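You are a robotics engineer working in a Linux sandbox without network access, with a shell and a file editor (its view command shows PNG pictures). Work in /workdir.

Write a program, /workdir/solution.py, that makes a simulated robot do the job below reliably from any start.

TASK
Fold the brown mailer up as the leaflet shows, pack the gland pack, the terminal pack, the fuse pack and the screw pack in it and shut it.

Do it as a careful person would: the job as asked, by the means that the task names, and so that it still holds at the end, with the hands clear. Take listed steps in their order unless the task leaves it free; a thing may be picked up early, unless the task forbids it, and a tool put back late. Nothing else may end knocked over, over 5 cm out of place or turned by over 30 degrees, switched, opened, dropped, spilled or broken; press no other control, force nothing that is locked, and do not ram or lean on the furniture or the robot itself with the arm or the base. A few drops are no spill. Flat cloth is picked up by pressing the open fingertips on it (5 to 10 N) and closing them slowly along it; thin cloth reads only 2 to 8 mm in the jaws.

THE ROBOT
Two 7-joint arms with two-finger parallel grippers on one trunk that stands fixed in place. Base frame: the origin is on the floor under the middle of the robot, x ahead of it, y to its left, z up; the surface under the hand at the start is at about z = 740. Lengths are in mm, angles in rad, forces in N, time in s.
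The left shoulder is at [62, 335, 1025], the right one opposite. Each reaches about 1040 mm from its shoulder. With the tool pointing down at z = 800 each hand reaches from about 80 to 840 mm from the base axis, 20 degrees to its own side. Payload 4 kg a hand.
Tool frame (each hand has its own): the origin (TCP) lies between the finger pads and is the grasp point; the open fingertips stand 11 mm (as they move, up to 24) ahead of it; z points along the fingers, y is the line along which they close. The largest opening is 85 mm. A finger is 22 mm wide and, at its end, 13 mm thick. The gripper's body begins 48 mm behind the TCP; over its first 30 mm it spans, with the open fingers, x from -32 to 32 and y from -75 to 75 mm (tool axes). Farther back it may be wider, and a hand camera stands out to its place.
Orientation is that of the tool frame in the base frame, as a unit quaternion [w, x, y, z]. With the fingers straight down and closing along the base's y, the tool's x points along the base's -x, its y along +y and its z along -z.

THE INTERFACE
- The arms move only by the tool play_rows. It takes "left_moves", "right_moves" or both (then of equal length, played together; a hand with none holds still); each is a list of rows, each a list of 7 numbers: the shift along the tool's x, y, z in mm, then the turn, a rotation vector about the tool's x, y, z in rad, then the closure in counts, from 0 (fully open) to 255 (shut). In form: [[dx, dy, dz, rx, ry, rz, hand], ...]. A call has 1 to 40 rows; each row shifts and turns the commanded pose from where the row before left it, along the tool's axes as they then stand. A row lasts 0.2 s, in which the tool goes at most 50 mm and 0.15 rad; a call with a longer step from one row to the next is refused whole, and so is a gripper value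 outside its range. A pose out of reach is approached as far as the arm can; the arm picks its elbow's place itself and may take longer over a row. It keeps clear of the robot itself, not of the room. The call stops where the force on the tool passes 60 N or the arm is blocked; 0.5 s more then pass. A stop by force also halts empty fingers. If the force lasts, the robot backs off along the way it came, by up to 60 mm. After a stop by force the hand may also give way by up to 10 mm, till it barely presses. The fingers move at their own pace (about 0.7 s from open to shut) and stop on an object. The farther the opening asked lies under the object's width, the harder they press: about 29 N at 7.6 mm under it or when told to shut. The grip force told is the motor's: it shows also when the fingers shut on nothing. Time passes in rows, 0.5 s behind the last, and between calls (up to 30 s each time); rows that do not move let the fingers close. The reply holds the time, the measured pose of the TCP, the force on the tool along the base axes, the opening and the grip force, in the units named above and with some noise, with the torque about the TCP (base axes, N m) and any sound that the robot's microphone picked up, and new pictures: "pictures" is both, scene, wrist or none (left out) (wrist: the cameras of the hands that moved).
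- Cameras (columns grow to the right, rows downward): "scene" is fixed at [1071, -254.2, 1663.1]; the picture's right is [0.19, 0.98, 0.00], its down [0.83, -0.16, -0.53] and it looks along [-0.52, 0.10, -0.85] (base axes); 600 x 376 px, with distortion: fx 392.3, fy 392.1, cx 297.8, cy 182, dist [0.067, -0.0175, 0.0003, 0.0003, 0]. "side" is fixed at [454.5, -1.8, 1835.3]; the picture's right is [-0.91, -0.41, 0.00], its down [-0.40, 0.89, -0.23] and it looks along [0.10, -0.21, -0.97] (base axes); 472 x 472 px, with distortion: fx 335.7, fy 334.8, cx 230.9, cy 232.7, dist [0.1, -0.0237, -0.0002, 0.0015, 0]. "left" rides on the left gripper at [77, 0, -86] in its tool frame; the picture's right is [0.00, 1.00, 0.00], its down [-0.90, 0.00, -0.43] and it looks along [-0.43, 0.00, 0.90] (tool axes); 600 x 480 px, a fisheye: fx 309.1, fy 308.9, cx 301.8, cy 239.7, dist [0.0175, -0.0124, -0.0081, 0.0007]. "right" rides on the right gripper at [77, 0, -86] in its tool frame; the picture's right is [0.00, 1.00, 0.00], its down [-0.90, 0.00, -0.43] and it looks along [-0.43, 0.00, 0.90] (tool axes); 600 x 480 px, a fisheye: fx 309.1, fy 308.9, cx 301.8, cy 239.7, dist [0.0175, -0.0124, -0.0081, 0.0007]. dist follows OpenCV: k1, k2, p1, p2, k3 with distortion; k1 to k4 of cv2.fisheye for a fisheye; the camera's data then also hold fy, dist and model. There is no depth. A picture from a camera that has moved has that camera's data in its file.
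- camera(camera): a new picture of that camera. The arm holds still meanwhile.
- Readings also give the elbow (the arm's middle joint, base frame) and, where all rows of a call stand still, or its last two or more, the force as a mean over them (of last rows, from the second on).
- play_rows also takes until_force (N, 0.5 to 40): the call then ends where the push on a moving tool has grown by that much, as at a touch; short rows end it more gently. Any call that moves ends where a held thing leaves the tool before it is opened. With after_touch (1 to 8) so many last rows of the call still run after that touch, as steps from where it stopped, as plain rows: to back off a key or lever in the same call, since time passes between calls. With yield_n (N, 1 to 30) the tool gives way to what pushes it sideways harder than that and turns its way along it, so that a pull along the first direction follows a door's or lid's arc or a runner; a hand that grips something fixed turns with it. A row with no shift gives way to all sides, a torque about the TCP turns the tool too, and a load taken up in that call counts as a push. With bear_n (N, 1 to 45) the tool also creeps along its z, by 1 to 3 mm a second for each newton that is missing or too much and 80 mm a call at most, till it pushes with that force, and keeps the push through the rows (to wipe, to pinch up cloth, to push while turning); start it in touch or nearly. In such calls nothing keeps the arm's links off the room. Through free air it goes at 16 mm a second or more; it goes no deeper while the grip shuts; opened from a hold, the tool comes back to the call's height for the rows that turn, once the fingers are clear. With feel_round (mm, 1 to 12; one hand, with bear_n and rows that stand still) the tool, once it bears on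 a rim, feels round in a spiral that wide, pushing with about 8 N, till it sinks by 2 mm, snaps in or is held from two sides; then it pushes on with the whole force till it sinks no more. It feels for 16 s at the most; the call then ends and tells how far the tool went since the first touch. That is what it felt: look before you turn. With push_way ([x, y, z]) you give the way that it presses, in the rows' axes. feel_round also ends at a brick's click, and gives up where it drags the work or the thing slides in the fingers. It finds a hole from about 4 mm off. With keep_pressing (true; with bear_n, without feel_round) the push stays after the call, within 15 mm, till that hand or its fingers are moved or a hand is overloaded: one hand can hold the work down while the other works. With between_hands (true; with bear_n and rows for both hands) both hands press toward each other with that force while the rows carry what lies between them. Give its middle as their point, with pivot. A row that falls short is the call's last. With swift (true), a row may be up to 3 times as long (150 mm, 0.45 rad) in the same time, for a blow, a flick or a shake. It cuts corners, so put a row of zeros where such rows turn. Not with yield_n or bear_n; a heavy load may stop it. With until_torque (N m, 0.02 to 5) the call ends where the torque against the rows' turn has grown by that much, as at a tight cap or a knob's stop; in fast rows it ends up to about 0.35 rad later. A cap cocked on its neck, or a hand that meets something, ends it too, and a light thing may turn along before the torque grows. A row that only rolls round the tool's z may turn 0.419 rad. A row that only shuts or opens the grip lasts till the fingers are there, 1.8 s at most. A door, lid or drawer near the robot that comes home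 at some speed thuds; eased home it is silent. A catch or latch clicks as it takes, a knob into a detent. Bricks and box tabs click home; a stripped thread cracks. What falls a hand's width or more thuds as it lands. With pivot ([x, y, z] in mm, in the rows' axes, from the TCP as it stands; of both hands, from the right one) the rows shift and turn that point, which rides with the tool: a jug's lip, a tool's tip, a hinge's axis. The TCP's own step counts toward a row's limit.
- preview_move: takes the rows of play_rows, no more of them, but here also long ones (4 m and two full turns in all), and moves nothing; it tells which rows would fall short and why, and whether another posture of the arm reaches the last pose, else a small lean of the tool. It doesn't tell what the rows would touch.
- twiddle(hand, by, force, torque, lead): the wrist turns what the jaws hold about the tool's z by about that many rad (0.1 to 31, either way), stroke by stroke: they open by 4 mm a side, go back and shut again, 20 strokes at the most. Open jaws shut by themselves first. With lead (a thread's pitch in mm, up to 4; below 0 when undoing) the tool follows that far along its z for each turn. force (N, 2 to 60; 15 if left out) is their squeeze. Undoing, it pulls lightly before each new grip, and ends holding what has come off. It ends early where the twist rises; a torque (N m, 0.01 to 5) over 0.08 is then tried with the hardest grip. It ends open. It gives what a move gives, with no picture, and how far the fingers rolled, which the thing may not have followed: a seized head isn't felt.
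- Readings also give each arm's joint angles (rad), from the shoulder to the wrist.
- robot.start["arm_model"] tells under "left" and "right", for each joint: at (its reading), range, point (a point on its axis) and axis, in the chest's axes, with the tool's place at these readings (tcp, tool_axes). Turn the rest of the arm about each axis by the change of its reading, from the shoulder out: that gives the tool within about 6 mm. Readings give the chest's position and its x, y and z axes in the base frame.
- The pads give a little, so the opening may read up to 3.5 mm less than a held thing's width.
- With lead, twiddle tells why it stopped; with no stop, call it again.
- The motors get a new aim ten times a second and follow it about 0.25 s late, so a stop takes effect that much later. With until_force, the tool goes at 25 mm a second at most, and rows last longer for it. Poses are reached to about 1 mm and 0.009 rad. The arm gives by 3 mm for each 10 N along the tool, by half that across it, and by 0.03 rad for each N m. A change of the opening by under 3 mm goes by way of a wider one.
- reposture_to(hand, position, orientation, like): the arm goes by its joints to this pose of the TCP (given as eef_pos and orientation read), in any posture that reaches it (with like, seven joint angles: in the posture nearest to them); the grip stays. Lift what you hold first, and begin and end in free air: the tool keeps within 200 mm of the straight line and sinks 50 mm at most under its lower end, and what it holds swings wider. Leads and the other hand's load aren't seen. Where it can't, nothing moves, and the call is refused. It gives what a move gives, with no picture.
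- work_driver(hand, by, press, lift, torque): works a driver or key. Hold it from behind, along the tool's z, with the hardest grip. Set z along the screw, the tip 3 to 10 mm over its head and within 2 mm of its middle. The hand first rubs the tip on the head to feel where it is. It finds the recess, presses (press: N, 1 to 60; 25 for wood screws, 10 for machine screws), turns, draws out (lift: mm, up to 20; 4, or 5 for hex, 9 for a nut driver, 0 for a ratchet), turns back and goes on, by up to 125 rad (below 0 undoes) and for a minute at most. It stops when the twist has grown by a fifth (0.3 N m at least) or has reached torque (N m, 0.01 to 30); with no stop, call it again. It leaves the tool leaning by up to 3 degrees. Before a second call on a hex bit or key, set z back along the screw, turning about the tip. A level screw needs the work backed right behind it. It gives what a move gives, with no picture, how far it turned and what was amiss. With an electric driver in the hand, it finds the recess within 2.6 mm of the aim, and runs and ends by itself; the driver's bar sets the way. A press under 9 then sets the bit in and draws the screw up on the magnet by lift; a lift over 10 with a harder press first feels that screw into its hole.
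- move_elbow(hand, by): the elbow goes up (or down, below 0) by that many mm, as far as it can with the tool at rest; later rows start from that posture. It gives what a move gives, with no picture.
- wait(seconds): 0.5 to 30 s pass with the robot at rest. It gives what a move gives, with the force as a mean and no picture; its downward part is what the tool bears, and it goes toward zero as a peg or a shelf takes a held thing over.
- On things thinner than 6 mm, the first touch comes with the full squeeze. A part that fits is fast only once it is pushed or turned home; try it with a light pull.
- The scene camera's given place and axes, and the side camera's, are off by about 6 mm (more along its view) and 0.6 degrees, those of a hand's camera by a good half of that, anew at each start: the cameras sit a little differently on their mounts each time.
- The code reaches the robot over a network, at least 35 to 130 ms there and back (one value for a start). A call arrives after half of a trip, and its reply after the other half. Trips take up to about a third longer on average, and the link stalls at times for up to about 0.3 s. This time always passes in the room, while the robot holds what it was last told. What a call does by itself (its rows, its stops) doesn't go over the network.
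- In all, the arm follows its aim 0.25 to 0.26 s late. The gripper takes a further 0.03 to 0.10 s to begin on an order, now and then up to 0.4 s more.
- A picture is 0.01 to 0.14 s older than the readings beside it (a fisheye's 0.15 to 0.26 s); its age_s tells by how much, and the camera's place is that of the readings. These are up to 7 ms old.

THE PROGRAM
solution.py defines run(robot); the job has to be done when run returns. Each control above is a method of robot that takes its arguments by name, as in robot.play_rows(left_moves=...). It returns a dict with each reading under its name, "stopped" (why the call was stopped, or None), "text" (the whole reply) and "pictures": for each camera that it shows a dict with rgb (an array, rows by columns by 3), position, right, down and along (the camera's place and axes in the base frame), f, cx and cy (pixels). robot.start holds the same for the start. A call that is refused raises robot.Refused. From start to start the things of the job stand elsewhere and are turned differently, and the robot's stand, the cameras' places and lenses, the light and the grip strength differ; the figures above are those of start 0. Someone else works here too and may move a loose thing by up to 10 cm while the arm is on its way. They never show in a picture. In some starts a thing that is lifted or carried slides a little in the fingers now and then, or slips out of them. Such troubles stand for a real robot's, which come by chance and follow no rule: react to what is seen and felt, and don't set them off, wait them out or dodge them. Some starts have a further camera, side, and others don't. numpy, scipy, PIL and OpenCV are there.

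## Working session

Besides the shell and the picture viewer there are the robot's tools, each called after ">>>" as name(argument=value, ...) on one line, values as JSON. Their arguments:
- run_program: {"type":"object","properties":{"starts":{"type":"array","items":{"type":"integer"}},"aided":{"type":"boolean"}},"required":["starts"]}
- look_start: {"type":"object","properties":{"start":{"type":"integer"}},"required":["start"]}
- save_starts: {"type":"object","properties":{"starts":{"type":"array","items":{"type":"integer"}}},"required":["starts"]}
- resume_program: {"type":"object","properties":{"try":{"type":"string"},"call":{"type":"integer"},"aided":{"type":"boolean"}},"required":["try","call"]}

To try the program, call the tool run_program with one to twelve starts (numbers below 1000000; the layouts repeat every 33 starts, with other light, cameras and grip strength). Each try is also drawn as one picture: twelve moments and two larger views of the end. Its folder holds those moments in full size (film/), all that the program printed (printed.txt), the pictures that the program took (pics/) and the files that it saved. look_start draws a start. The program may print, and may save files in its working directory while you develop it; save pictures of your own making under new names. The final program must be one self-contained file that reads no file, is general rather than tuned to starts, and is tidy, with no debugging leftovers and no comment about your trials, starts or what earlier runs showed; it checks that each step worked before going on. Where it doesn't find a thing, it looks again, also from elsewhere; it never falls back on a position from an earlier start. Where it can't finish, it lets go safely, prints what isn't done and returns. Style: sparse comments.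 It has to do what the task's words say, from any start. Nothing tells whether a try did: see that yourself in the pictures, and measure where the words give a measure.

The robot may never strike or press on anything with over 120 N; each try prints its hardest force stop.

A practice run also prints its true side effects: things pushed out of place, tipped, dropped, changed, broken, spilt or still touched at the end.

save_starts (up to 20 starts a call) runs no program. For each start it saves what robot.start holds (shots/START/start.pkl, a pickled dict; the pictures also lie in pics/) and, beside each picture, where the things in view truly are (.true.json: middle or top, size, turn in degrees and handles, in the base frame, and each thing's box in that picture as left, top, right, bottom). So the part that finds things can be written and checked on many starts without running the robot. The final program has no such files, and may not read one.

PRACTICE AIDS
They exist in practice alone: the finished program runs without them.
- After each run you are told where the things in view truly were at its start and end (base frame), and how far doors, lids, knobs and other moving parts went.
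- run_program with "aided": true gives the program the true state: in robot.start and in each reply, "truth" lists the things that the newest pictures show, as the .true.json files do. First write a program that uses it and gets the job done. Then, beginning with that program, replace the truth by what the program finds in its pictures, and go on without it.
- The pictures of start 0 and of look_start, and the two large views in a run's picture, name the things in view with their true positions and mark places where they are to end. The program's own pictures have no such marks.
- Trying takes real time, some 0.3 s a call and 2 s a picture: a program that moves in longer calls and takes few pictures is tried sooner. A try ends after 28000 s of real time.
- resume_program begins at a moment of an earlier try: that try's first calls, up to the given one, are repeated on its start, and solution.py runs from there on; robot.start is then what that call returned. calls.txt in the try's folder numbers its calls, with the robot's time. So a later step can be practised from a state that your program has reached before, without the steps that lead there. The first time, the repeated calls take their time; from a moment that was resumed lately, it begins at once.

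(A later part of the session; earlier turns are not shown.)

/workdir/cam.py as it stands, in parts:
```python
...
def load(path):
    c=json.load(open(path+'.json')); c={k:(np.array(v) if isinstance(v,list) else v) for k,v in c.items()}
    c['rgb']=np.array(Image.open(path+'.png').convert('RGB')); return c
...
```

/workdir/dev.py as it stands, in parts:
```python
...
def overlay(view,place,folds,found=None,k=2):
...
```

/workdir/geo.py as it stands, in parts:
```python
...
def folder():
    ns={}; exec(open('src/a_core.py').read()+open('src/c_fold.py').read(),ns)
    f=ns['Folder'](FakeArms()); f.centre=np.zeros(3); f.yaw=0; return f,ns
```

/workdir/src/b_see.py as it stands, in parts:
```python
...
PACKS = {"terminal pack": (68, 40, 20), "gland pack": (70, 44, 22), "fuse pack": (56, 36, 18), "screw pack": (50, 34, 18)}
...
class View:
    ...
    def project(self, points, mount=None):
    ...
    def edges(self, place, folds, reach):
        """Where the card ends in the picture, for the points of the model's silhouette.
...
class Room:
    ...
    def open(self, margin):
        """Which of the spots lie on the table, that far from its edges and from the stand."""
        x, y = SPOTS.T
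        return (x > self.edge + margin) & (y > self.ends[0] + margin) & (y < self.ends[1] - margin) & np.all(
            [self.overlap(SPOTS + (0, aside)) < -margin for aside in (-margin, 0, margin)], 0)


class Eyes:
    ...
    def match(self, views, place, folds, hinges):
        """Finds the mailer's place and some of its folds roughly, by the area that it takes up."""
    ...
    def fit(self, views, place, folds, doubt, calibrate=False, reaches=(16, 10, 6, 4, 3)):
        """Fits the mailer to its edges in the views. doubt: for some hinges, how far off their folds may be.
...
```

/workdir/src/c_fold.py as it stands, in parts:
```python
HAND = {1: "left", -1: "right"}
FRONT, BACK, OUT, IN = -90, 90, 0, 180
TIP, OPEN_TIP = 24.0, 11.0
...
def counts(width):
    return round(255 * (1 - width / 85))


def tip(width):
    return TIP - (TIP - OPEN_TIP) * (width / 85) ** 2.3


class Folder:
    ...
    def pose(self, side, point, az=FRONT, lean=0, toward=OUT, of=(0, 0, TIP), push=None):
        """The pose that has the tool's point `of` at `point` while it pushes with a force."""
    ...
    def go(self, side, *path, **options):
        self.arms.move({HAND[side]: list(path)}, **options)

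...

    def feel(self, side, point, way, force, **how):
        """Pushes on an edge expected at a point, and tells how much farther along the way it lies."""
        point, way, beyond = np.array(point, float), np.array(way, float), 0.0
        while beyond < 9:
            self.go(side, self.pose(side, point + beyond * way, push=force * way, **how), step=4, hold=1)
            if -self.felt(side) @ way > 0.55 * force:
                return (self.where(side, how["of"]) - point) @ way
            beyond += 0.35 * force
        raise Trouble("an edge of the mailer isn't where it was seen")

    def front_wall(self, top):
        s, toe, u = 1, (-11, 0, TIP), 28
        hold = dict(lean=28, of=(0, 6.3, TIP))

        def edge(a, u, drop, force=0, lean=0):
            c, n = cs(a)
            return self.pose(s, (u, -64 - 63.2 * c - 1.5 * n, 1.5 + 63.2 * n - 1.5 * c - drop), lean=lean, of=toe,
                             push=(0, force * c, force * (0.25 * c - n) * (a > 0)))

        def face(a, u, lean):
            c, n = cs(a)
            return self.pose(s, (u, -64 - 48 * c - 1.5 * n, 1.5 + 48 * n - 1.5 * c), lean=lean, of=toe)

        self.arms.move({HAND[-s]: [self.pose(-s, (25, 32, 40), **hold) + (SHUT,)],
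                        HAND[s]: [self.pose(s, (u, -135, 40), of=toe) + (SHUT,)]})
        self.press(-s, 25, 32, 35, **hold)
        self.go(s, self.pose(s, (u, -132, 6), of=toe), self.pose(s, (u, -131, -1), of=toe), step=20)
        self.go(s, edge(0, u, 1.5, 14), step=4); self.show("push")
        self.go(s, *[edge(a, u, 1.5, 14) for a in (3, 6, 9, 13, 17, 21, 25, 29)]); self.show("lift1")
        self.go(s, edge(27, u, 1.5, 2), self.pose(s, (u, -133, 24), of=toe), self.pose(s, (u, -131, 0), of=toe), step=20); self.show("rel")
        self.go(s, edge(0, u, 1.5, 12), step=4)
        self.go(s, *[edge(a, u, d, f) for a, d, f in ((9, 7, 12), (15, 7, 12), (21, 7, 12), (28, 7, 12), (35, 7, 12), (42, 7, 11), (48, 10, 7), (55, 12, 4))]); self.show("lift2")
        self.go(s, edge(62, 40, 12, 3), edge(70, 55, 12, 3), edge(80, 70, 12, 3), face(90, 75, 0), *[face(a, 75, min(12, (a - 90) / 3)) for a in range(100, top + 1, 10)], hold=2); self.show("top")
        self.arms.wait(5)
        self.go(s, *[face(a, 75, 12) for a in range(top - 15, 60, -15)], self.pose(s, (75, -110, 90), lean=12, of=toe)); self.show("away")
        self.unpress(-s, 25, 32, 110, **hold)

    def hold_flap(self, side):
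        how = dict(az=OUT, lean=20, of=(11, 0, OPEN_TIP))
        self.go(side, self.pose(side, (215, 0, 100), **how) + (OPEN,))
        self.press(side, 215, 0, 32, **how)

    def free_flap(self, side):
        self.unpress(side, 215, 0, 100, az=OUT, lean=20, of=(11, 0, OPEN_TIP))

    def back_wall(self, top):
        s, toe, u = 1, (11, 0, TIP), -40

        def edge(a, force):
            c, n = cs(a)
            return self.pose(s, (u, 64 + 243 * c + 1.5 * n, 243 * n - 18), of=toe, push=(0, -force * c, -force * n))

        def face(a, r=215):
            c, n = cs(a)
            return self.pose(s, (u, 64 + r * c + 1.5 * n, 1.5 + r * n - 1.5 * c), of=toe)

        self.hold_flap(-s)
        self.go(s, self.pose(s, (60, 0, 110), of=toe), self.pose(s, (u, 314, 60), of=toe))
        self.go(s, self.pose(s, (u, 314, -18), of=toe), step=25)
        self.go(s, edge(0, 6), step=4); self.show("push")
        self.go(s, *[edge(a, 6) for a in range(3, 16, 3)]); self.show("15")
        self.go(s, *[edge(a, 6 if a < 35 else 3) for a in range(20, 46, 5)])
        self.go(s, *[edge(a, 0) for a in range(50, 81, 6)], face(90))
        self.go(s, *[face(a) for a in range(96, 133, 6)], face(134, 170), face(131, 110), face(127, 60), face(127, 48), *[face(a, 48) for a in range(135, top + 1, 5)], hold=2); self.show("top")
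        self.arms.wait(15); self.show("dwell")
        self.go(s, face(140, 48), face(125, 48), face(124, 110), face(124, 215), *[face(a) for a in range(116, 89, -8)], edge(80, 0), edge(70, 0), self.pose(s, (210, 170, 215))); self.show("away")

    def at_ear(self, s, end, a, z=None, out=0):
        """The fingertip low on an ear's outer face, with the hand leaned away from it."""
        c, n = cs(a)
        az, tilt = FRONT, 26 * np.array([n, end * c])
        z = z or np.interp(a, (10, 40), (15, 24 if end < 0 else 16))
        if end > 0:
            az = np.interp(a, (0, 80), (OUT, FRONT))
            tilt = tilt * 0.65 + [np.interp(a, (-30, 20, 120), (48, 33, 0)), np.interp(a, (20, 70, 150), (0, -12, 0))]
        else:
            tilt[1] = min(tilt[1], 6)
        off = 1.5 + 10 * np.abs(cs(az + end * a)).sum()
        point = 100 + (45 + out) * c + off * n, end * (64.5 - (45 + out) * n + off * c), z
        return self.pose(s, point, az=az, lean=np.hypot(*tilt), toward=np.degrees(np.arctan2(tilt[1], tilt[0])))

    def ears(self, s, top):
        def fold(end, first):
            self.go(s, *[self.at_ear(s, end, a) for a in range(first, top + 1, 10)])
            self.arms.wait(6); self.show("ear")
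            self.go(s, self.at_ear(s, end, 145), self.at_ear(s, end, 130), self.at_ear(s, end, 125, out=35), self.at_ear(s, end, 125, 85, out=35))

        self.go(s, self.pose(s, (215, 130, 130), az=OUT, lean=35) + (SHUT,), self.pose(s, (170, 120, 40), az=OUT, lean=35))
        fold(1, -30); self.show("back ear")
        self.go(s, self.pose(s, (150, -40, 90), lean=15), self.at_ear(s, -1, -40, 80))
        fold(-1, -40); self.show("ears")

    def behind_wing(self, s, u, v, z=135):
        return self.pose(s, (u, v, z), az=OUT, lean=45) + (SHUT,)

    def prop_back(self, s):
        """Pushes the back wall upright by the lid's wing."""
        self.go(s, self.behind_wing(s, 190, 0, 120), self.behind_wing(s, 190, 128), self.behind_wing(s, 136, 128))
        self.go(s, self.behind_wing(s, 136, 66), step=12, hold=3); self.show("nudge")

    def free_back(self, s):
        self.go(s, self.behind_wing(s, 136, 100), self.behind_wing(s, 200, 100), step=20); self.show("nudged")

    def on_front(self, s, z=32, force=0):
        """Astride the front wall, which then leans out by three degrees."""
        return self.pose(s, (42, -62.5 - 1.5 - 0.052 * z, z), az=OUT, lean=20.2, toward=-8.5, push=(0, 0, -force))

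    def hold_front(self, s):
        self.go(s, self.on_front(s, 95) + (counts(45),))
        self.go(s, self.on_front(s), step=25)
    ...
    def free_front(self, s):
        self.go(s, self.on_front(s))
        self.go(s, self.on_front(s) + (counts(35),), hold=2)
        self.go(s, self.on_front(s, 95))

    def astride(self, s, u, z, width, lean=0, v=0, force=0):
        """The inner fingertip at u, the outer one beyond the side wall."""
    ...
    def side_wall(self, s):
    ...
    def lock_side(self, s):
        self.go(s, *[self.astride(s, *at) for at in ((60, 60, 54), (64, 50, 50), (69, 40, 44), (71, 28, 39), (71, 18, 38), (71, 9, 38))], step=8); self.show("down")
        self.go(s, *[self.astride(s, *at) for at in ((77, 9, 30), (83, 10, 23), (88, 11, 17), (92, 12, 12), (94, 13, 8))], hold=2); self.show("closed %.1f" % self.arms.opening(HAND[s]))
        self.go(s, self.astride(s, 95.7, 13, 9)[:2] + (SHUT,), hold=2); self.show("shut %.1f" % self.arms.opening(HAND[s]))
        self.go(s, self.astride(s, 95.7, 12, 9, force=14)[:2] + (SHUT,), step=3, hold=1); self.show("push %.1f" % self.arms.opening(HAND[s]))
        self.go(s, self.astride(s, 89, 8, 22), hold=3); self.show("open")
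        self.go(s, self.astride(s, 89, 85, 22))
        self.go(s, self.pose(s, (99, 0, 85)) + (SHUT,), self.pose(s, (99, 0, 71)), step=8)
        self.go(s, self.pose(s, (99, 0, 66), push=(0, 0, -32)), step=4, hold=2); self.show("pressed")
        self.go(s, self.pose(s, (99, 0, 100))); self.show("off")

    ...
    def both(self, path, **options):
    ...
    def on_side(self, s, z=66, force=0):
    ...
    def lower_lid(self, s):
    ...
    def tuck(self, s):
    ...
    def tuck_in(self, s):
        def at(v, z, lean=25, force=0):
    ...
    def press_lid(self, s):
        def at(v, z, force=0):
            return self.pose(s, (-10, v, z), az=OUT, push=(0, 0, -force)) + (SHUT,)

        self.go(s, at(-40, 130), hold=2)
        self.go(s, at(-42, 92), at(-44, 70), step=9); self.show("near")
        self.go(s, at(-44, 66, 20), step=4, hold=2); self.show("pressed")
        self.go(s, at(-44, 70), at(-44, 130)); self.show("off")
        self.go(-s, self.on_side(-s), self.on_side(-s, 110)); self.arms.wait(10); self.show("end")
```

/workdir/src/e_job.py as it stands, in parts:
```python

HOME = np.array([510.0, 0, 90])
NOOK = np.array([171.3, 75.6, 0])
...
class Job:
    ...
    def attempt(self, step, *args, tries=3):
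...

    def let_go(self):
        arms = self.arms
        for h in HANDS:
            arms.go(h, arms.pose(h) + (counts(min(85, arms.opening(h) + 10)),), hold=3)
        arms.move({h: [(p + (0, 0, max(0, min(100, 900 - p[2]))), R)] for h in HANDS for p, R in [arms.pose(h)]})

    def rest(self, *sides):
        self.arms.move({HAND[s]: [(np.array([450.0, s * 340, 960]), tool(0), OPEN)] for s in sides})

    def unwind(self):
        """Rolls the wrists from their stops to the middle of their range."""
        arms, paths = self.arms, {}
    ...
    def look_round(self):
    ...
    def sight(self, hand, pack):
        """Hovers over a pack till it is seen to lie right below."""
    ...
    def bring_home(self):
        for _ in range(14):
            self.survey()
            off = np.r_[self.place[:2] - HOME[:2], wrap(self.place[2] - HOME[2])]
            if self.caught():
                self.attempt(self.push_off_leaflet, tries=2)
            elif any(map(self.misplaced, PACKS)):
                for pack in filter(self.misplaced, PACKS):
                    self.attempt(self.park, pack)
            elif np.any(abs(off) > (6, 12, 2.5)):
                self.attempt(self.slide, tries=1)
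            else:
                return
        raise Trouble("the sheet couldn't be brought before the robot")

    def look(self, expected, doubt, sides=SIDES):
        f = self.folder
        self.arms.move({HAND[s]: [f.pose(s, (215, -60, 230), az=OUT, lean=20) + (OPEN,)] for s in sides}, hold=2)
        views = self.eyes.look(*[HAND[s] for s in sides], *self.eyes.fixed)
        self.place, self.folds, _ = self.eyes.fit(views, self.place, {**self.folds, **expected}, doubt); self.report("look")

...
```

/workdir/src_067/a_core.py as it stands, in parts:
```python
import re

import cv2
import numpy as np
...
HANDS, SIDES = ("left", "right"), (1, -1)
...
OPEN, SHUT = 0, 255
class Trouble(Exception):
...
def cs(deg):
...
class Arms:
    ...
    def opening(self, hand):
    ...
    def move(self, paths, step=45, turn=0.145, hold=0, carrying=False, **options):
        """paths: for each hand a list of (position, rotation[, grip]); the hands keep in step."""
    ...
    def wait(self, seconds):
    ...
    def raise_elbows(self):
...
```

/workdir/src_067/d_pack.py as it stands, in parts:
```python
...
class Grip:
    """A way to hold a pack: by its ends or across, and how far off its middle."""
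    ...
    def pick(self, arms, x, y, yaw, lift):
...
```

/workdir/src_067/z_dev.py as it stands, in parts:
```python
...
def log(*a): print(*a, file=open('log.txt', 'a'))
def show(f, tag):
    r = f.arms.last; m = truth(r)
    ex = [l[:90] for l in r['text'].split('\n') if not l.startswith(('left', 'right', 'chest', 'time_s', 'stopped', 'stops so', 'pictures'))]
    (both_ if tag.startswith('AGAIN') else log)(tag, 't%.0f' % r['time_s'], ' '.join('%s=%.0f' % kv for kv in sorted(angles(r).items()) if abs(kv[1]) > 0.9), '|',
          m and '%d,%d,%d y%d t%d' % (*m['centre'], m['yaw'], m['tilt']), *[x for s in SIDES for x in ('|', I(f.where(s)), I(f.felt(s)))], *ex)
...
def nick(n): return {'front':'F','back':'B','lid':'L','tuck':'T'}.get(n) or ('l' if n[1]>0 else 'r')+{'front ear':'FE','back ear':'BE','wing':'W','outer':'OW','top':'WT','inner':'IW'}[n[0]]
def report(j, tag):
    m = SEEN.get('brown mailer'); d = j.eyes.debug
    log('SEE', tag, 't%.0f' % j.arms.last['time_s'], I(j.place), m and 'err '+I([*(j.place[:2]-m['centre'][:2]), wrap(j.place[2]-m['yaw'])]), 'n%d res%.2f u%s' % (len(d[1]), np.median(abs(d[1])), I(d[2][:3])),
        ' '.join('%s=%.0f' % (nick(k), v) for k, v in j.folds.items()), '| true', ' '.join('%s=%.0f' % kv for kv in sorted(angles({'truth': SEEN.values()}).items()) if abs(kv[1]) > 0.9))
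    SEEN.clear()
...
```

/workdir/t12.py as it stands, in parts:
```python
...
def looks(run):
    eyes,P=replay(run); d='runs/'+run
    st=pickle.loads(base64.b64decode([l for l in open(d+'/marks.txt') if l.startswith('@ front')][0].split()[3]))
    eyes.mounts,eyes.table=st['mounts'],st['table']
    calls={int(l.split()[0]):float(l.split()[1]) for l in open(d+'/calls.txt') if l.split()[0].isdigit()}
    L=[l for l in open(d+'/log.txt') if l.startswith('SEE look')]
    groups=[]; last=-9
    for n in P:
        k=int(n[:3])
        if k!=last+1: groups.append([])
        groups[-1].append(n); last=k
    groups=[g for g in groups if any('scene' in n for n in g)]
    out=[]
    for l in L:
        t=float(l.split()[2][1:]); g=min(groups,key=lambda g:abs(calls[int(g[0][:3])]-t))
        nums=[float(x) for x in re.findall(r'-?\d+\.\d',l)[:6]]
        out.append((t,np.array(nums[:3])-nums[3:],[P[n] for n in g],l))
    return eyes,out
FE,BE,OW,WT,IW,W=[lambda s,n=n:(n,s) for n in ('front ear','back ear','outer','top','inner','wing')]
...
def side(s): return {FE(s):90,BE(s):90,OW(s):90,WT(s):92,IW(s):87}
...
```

```bash
cd /workdir && head -5 runs/069_start24/calls.txt; sed -n 14,22p runs/069_start24/calls.txt; tail -3 runs/069_start24/calls.txt; ls runs/069_start24/pics/*.png | tail -5; cat runs/069_start24/pics/*_scene.json | tail -c 600
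```

```text
1 6.3 s play_rows
2 7.2 s move_elbow
3 8.0 s move_elbow
4 9.2 s play_rows
5 12.2 s play_rows
14 25.1 s play_rows
15 28.2 s play_rows
16 28.3 s camera
17 29.9 s play_rows
18 30.7 s play_rows
19 32.1 s play_rows
20 34.0 s play_rows
21 34.8 s play_rows
22 36.9 s play_rows
415 721.3 s camera
416 721.4 s camera
417 721.5 s camera
runs/069_start24/pics/431_side.png
runs/069_start24/pics/454_left.png
runs/069_start24/pics/455_right.png
runs/069_start24/pics/456_scene.png
runs/069_start24/pics/457_side.png
.0003, 0.0003, 0], "model": "radial", "age_s": 0.06}{"position": [37.9, 1318.0, 1904.9], "right": [-0.9145, -0.4047, 0.0], "down": [-0.2557, 0.5778, -0.7751], "along": [0.3136, -0.7088, -0.6319], "f": 513.3, "cx": 297.8, "cy": 182.0, "fy": 513.1, "dist": [0.067, -0.0175, 0.0003, 0.0003, 0], "model": "radial", "age_s": 0.069}{"position": [37.9, 1318.0, 1904.9], "right": [-0.9145, -0.4047, 0.0], "down": [-0.2557, 0.5778, -0.7751], "along": [0.3136, -0.7088, -0.6319], "f": 513.3, "cx": 297.8, "cy": 182.0, "fy": 513.1, "dist": [0.067, -0.0175, 0.0003, 0.0003, 0], "model": "radial", "age_s": 0.068}
```

```bash
cd /workdir && python3 - <<'EOF'
s=open('t12.py').read()
s=s.replace("    out=[]\n    for l in L:\n","    groups=[g for g in groups if abs(json.load(open(d+'/pics/'+g[0]+'.json'))['right'][0])>0.9 and 'scene' not in g[0]][-len(L):]\n    out=[]\n    for l,g in zip(L,groups):\n")
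s=s.replace("; g=min(groups,key=lambda g:abs(calls[int(g[0][:3])]-t))","")
open('t12.py','w').write(s)
EOF
python3 t12.py 069_start24 069_start15 069_start13
```

```text
069_start24
194.0 [ 0.5 -0.5  0. ] {} -> [ 0.53 -0.01  0.31] {} res 0.20 0.3s
226.0 [ 1.75 -0.5  -0.5 ] {'F': 86} -> [ 1.1  -0.18 -0.36] {'F': 85} res 0.24 0.5s
276.0 [1.75 0.75 0.  ] {'B': 86, 'L': 5} -> [0.85 0.51 0.25] {'F': 85, 'B': 85, 'L': 7} res 0.25 0.6s
324.0 [ 0.5   0.75 -0.5 ] {'B': 102, 'L': -54, 'lFE': 94, 'lBE': 90} -> [ 1.04  0.33 -0.32] {'F': 85, 'B': 104, 'L': -53, 'lFE': 93, 'lBE': 89} res 0.19 0.8s
372.0 [0.5  0.75 0.  ] {'B': 101, 'L': -46, 'rFE': 94, 'rBE': 90} -> [1.26 0.22 0.18] {'F': 86, 'B': 102, 'L': -44, 'rFE': 93, 'rBE': 89} res 0.21 0.8s
423.0 [3.   0.75 0.5 ] {'L': -24, 'rOW': 87, 'rWT': 92} -> [1.78 1.03 0.23] {'F': 87, 'B': 99, 'L': -19, 'rOW': 88, 'rWT': 91} res 0.35 0.7s
478.0 [ 3.  -0.5  0.5] {'L': -17, 'lOW': 87, 'lWT': 104} -> [1.43 0.19 0.29] {'F': 87, 'B': 91, 'L': -3, 'lOW': 89, 'lWT': 102} res 0.32 0.7s
513.0 [1.75 2.   0.5 ] {'L': -3} -> [2.3  0.6  0.09] {'F': 87, 'B': 85, 'L': 6} res 0.33 0.4s
540.0 [ 1.75 -0.5   0.  ] {'L': 6} -> [2.1  0.81 0.51] {'F': 88, 'B': 84, 'L': 7} res 0.31 0.4s
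569.0 [3. 2. 1.] {'L': 7} -> [2.24 0.78 0.6 ] {'F': 87, 'B': 84, 'L': 7} res 0.29 0.4s
616.0 [ 1.75  0.75 -1.  ] {'L': 7} -> [ 1.34  0.97 -0.25] {'F': 87, 'B': 85, 'L': 6} res 0.27 0.3s
621.0 [ 1.75 -0.5  -0.5 ] {'L': 6} -> [ 1.89  0.73 -0.39] {'F': 87, 'B': 84, 'L': 6} res 0.29 0.4s
666.0 [8.  4.5 2. ] {'L': 65, 'T': 17} -> [4.55 0.36 1.01] {'F': 89, 'B': 88, 'L': 65, 'T': 13} res 0.37 0.4s
721.0 [-2.  -0.5  0. ] {'L': 94, 'T': 78} -> [ 1.04  0.36 -0.21] {'F': 90, 'B': 85, 'L': 96, 'T': 80} res 0.35 0.6s
069_start15
150.0 [-2.   -1.75  0.  ] {} -> [-1.22 -0.49  0.31] {} res 0.16 0.3s
184.0 [-0.75 -1.75  0.5 ] {'F': 86} -> [-1.32 -0.42  0.46] {'F': 85} res 0.18 0.5s
233.0 [-2.   -1.75  0.  ] {'B': 86, 'L': 5} -> [-1.12 -0.97 -0.05] {'F': 85, 'B': 84, 'L': 7} res 0.23 0.5s
285.0 [-2.   -1.75 -0.5 ] {'B': 101, 'L': -50, 'lFE': 94, 'lBE': 90} -> [-1.49 -0.72 -0.23] {'F': 86, 'B': 102, 'L': -49, 'lFE': 93, 'lBE': 89} res 0.19 0.8s
337.0 [-2.   -1.75  0.  ] {'B': 84, 'L': -31, 'rFE': 94, 'rBE': 90} -> [-1.14 -0.94  0.15] {'F': 86, 'B': 83, 'L': -31, 'rFE': 94, 'rBE': 89} res 0.21 0.8s
069_start13
165.0 [-0.75 -0.5   0.  ] {} -> [-0.55 -0.81  0.14] {} res 0.13 0.3s
198.0 [ 0.5  -1.75  0.  ] {'F': 86} -> [-0.17 -1.32  0.2 ] {'F': 84} res 0.18 0.5s
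250.0 [-0.75 -0.5   0.  ] {'B': -9, 'L': 15} -> [ 0.14 -0.88 -0.19] {'F': 84, 'B': -6, 'L': 8} res 0.22 0.5s
300.0 [ 0.5  -1.75 -0.5 ] {'B': -1, 'L': 3, 'lFE': 94, 'lBE': 2} -> [-0.22 -1.59 -0.37] {'F': 84, 'B': 0, 'L': -1, 'lFE': 93, 'lBE': 1} res 0.19 0.8s
352.0 [ 0.5 -0.5  0. ] {'B': -2, 'L': 3, 'rFE': 94, 'rBE': 2} -> [-0.09 -0.7  -0.21] {'F': 84, 'B': 0, 'L': 0, 'rFE': 94, 'rBE': 2} res 0.18 0.8s
406.0 [-0.75 -1.75  0.5 ] {'L': 2, 'rOW': 90, 'rWT': 92} -> [ 0.35 -0.83  0.42] {'F': 87, 'B': 0, 'L': 0, 'rOW': 88, 'rWT': 91} res 0.21 0.8s
458.0 [ 0.5  -1.75 -0.5 ] {'L': 1, 'lOW': 87, 'lWT': 92} -> [-0.19 -1.39 -0.11] {'F': 87, 'B': 0, 'L': 0, 'lOW': 89, 'lWT': 91} res 0.22 0.7s
492.0 [ 0.5   0.75 -1.  ] {'L': 2} -> [-0.03 -0.73 -0.27] {'F': 87, 'B': 0, 'L': 0} res 0.23 0.4s
521.0 [-0.75 -0.5   0.  ] {'L': 0} -> [-0.02 -0.81 -0.27] {'F': 87, 'B': 0, 'L': -1} res 0.19 0.4s
550.0 [0.5  3.25 0.5 ] {'L': 1} -> [-0.5  -0.89  0.5 ] {'F': 87, 'B': 0, 'L': -1} res 0.19 0.4s
577.0 [-0.75 -1.75  0.5 ] {'L': 1} -> [-0.27 -1.02  0.47] {'F': 86, 'B': 0, 'L': 0} res 0.18 0.4s
581.0 [ 0.5  -1.75  0.  ] {'L': 1} -> [-0.23 -0.73  0.53] {'F': 87, 'B': 0, 'L': 0} res 0.22 0.5s
625.0 [-2.    3.25 -2.5 ] {'L': 5, 'T': 0} -> [-0.54 -1.04  0.43] {'F': 87, 'B': -2, 'L': 3, 'T': 0} res 0.24 0.4s
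```

```bash
cd /workdir && cat > t13.py <<'EOF'
from t12 import *
eyes,out=looks('069_start24'); ims=[]
folds={'front':87,'back':86,'lid':4,**side(1),**side(-1)}
for k,f2 in ((11,{}),(12,{'back':91,'lid':64,W(1):89,W(-1):88})):
    t,true,g,l=out[k]; views=[f() for f in g]; fo={**folds,**f2}
    for v in views[:2]:
        im=overlay(v,true,fo,v.edges(true,fo,5),k=3); c=np.int32(v.project(np.r_[true[:2]-(20,0),820])*3)
        im=np.pad(im,((400,400),(400,400),(0,0)))[c[1]+400-330:c[1]+400+330,c[0]+400-330:c[0]+400+330]; ims.append(im)
Image.fromarray(np.vstack([np.hstack(ims[:2]),np.hstack(ims[2:])])).save('v/a.png')
EOF
python3 t13.py
```

```text
(no output)
```

View /workdir/v/a.png

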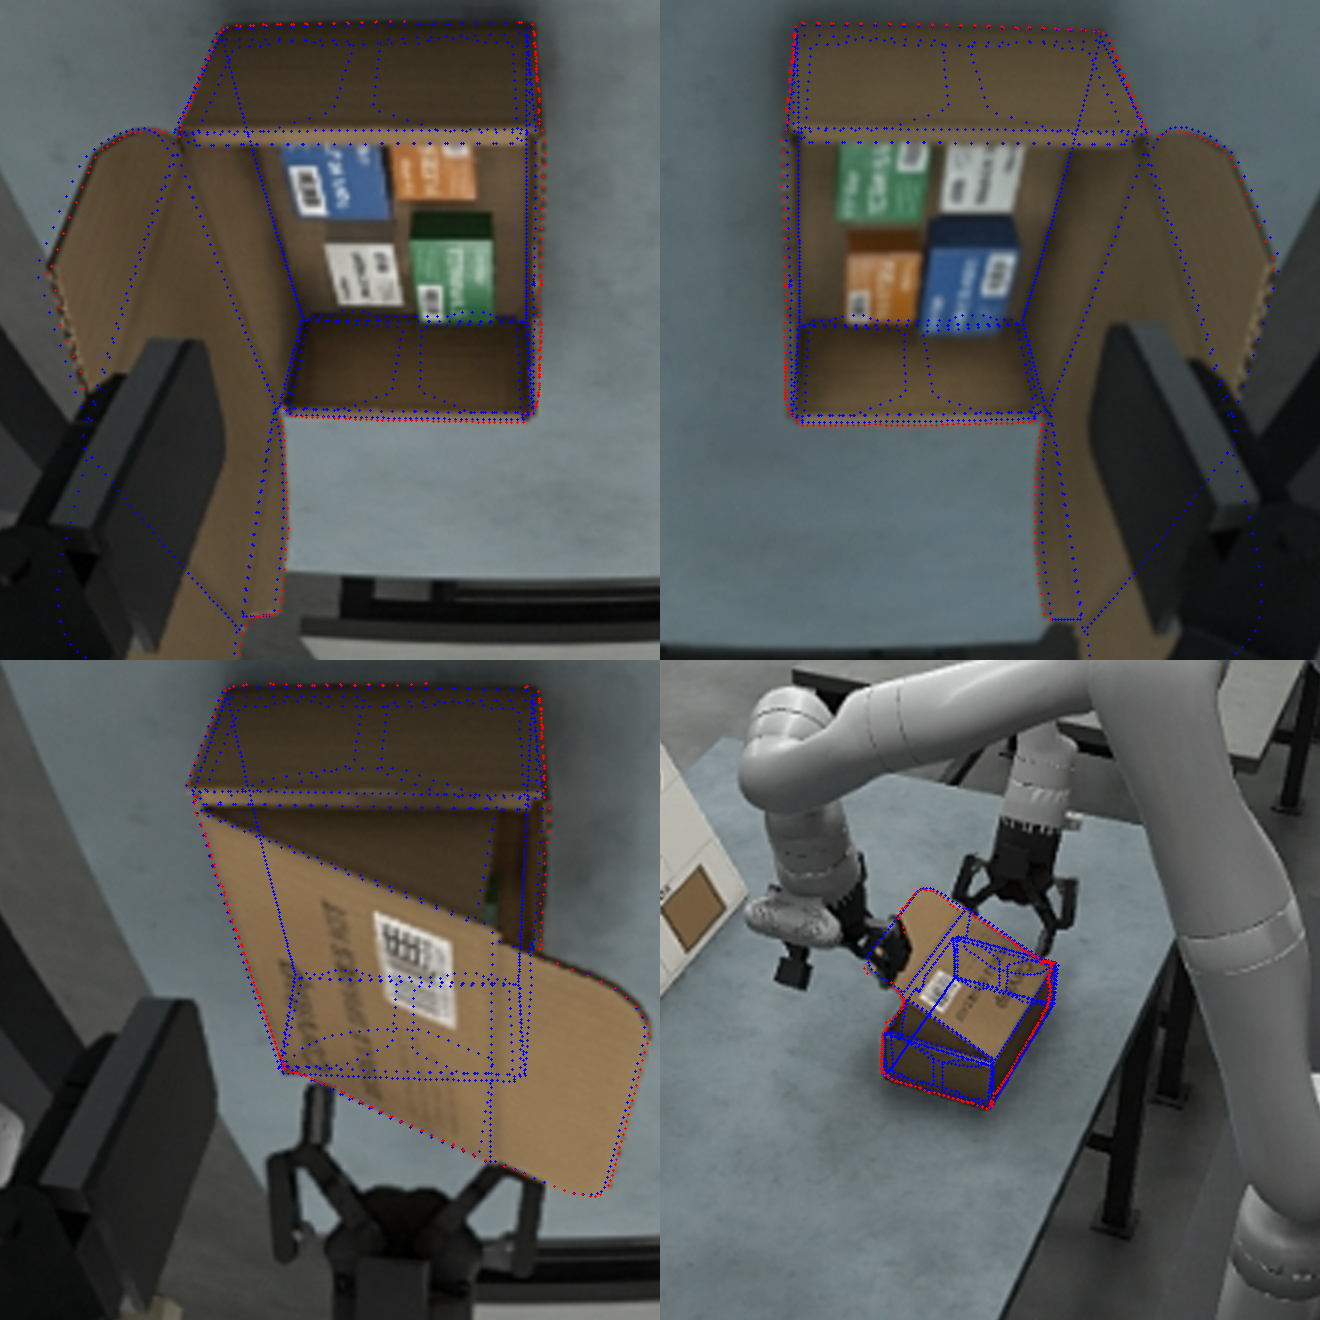

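```bash
cd /workdir && python3 - <<'EOF'
p='src/c_fold.py'; s=open(p).read()
a=s.index('    def feel(self'); b=s.index('    def front_wall')
s=s[:a]+s[b:]
old=s[s.index('    def back_wall'):s.index('    def at_ear')]
new='''    def back_wall(self, top):
        s, toe, u = 1, (11, 0, TIP), -40

        def edge(a, force, back=0, up=0):
            """The finger's side takes the tuck flap's edge, which overhangs the table, 20 mm from its tip."""
            c, n = cs(a)
            return self.pose(s, (u, 64 + 244 * c + 1.5 * n + back, 244 * n + up), lean=np.interp(a, (15, 45), (20, 0)), toward=BACK,
                             of=(11, 0, TIP - 20), push=(0, -force * c, -force * n))

        def face(a, r=215):
            c, n = cs(a)
            return self.pose(s, (u, 64 + r * c + 1.5 * n, 1.5 + r * n - 1.5 * c), of=toe)

        self.hold_flap(-s)
        self.go(s, self.pose(s, (150, 200, 270), of=toe) + (SHUT,), edge(0, 0, 14, 120), edge(0, 0, 14, 24))
        self.go(s, edge(0, 0, 5), edge(0, 3), step=6); self.show("push")
        self.go(s, *[edge(a, 3) for a in range(3, 16, 3)]); self.show("15")
        self.go(s, *[edge(a, 3) for a in range(20, 46, 5)]); self.show("45")
        self.go(s, *[edge(a, 0) for a in range(50, 81, 6)], face(90))
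        self.go(s, *[face(a) for a in range(96, 133, 6)], face(134, 170), face(131, 110), face(127, 60), face(127, 48), *[face(a, 48) for a in range(135, top + 1, 5)], hold=2); self.show("top")
        self.arms.wait(15); self.show("dwell")
        self.go(s, face(140, 48), face(125, 48), face(124, 110), face(124, 215), *[face(a) for a in range(116, 89, -8)], edge(80, 0), edge(70, 0), self.pose(s, (210, 170, 215))); self.show("away")
        self.free_flap(-s)

'''
s=s.replace(old,new)
s=s.replace("tilt[1] = min(tilt[1], 6)","tilt[1] = np.clip(tilt[1], -12, 6)")
s=s.replace('''            self.go(s, self.at_ear(s, end, 145), self.at_ear(s, end, 130), self.at_ear(s, end, 125, out=35), self.at_ear(s, end, 125, 85, out=35))
''','')
s=s.replace('''        fold(1, -30); self.show("back ear")
''','''        fold(1, -30)
        self.go(s, self.at_ear(s, 1, 145), self.at_ear(s, 1, 130), self.at_ear(s, 1, 125, out=35), self.at_ear(s, 1, 125, 85, out=35)); self.show("back ear")
''')
s=s.replace('''        fold(-1, -40); self.show("ears")''','''        fold(-1, -40)
        self.go(s, *[self.at_ear(s, -1, a) for a in range(top - 15, 70, -15)], self.at_ear(s, -1, 80, 90)); self.show("ears")''')
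s=s.replace("self.behind_wing(s, 190, 128), self.behind_wing(s, 136, 128))","self.behind_wing(s, 190, 145), self.behind_wing(s, 136, 145))")
s=s.replace('''        self.go(s, at(-44, 66, 20), step=4, hold=2); self.show("pressed")''','''        self.go(s, at(-44, 66.5, 2), step=4, hold=4); self.show("pressed")''')
s=s.replace('''self.on_side(-s, 110)); self.arms.wait(10); self.show("end")''','''self.on_side(-s, 110)); self.show("end")''')
s=s.replace('''        self.go(s, self.pose(s, (99, 0, 85)) + (SHUT,), self.pose(s, (99, 0, 71)), step=8)
        self.go(s, self.pose(s, (99, 0, 66), push=(0, 0, -32)), step=4, hold=2); self.show("pressed")
''','''
    def seat_side(self, s):
        self.go(s, self.pose(s, (99, 0, 100)) + (SHUT,), hold=2)
        self.go(s, self.pose(s, (99, 0, 71)), step=8)
        self.go(s, self.pose(s, (99, 0, 66), push=(0, 0, -32)), step=4, hold=2); self.show("pressed")
''')
s=s.replace('''        self.go(s, self.on_front(s, 95))

''','''        self.go(s, self.on_front(s, 95), self.pose(s, (190, -50, 130), az=OUT, lean=15))

''')
open(p,'w').write(s)

p='src/e_job.py'; s=open(p).read()
s=s.replace("HOME = np.array([510.0, 0, 90])","HOME = np.array([503.0, 0, 90])")
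s=s.replace("elif np.any(abs(off) > (6, 12, 2.5)):","elif np.any(abs(off - (2, 0, 0)) > (6, 12, 2.5)):")
old=s[s.index('    def let_go'):s.index('    def rest')]
s=s.replace(old,'''    def let_go(self):
        arms = self.arms
        arms.move({h: [arms.pose(h) + (counts(min(85, arms.opening(h) + 8)),)] for h in HANDS}, hold=3)
        for h in HANDS:
            p, R = arms.pose(h)
            if p[2] < 940:
                with suppress(Trouble):
                    p = p - 70 * R[:, 2]
                    arms.go(h, (p, R), (np.r_[min(p[0], 600), p[1], 1000], R), step=30)

''')
s=s[:s.index('    def look(self, expected')]
s+='''    def look(self, hinges=(), sides=SIDES):
        """Finds the mailer anew, and the folds of those hinges that may be far from where they should be."""
        f, eyes = self.folder, self.eyes
        self.arms.move({HAND[s]: [f.pose(s, (215, -60, 230), az=OUT, lean=20) + (OPEN,)] for s in sides}, hold=2)
        views = eyes.look(*[HAND[s] for s in sides], *eyes.fixed)
        doubt = {name: 3 for name in ("front", "back", "lid") if name in self.folds} | dict.fromkeys(hinges, 8)
        self.place, self.folds, _ = eyes.fit(views, *eyes.match(views, self.place, self.folds, hinges), doubt, reaches=(8, 5, 4, 3)); self.report("look")
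        return views

    def fold(self, what, act, goals, slack, sides=SIDES):
        """Does a step till the hinges are seen to stand at their goals."""
        for _ in range(3):
            self.folds.update(goals)
            try:
                act()
                self.look(slack, sides)
            except Trouble as trouble:
                self.folder.show("AGAIN " + str(trouble))
                self.let_go()
                self.look(slack)
            if all(abs(self.folds[name] - goals[name]) < slack[name] for name in slack):
                return
            self.folder.show("AGAIN " + what)
        raise Trouble(f"the {what} didn't fold")

    def raise_front(self):
        self.look()
        self.fold("front wall", lambda: self.folder.front_wall(160), {"front": 87, ("front ear", 1): -12, ("front ear", -1): -12}, {"front": 9})

    def raise_back(self):
        self.fold("back wall", lambda: self.folder.back_wall(165), {"back": 87, "lid": 2}, {"back": 9})

    def fold_ears(self, s):
        def act():
            f.hold_front(-s)
            f.ears(s, 160)
            f.free_front(-s)

        f, ears = self.folder, [("front ear", s), ("back ear", s)]
        self.fold("ears", act, dict.fromkeys(ears, 90) | {"back": 82}, dict.fromkeys(ears, 30) | {"back": 30})

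    def roll_side(self, s):
        def act():
            f.hold_front(-s)
            f.prop_back(s)
            f.free_back(s)
            f.side_wall(s)
            f.lock_side(s)
            f.seat_side(s)
            f.free_front(-s)

        f, walls = self.folder, [("outer", s), ("top", s), ("inner", s)]
        self.fold("side wall", act, dict.fromkeys(walls, 90) | {"back": 86}, {("outer", s): 8, ("top", s): 30})

    def slots(self):
        order = sorted(PACKS, key=lambda pack: -self.packs[pack][1])
        pairs = {s: sorted(order[::s][:2], key=lambda pack: -s * PACKS[pack][0]) for s in SIDES}
        return [(pairs[s][i], s, min(76 - PACKS[pairs[s][i]][0] / 2, 45), row * (3.5 + PACKS[pairs[s][i]][1] / 2)) for i, row in enumerate((1, -1)) for s in SIDES]

    def stow(self, pack, side, u, v):
        hand = HAND[side]
        self.rest(-side)
        grip = Grip(hand, pack, off=max(v - 14, 0))
        grip.pick(self.arms, *self.sight(hand, pack), 80)
        grip.stow(self.folder, side, u, v)
        self.packed.append(pack)
        del self.packs[pack]
        self.look()

    def fill(self):
        self.look_round()
        for slot in self.slots():
            self.attempt(self.stow, *slot)

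    def fold_wings(self):
        def act():
            f.both(lambda s: [f.pose(s, (190, 0, 230), az=OUT, lean=12)])
            self.arms.raise_elbows()
            f.wings()
            f.lower_lid(1)

        f, wings = self.folder, [("wing", s) for s in SIDES]
        self.fold("wings", act, dict.fromkeys(wings, 88) | {"back": 91, "lid": 65}, dict.fromkeys(wings, 25) | {"lid": 20}, [1])

    def shut(self):
        def act():
            f.tuck(1)
            f.tuck_in(1)
            f.press_lid(1)

        f = self.folder
        self.fold("lid", act, {"back": 86, "lid": 93, "tuck": 86}, {"lid": 6, "tuck": 20})
'''
open(p,'w').write(s)
p='src/a_core.py'; s=open(p).read()
s=s.replace("import re\n","import re\nfrom contextlib import suppress\n")
open(p,'w').write(s)
EOF
cat > e1.py <<'EOF'
STAGES=[('unwind',Job.unwind),('home',Job.bring_home),('front',Job.raise_front),('back',Job.raise_back),('ears1',lambda j:j.fold_ears(1)),('ears2',lambda j:j.fold_ears(-1)),
('side1',lambda j:j.roll_side(-1)),('side2',lambda j:j.roll_side(1)),('fill',Job.fill),('wings',Job.fold_wings),('shut',Job.shut)]
EOF
python3 - <<'EOF'
p='/workdir/src/z_dev.py'; s=open(p).read()
s=s.replace("' '.join('%s=%.0f' % (nick(k), v) for k, v in j.folds.items()), '| true'","' '.join('%s=%.0f' % (nick(k), v) for k, v in j.folds.items() if v != round(v)), '| true'")
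s=s.replace("(both_ if tag.startswith('AGAIN') else log)(tag,","tag.startswith('AGAIN') and print(tag[:110], 't%.0f' % r['time_s']); log(tag,")
open(p,'w').write(s)
EOF
python3 mk.py
```

```text
(no output)
```

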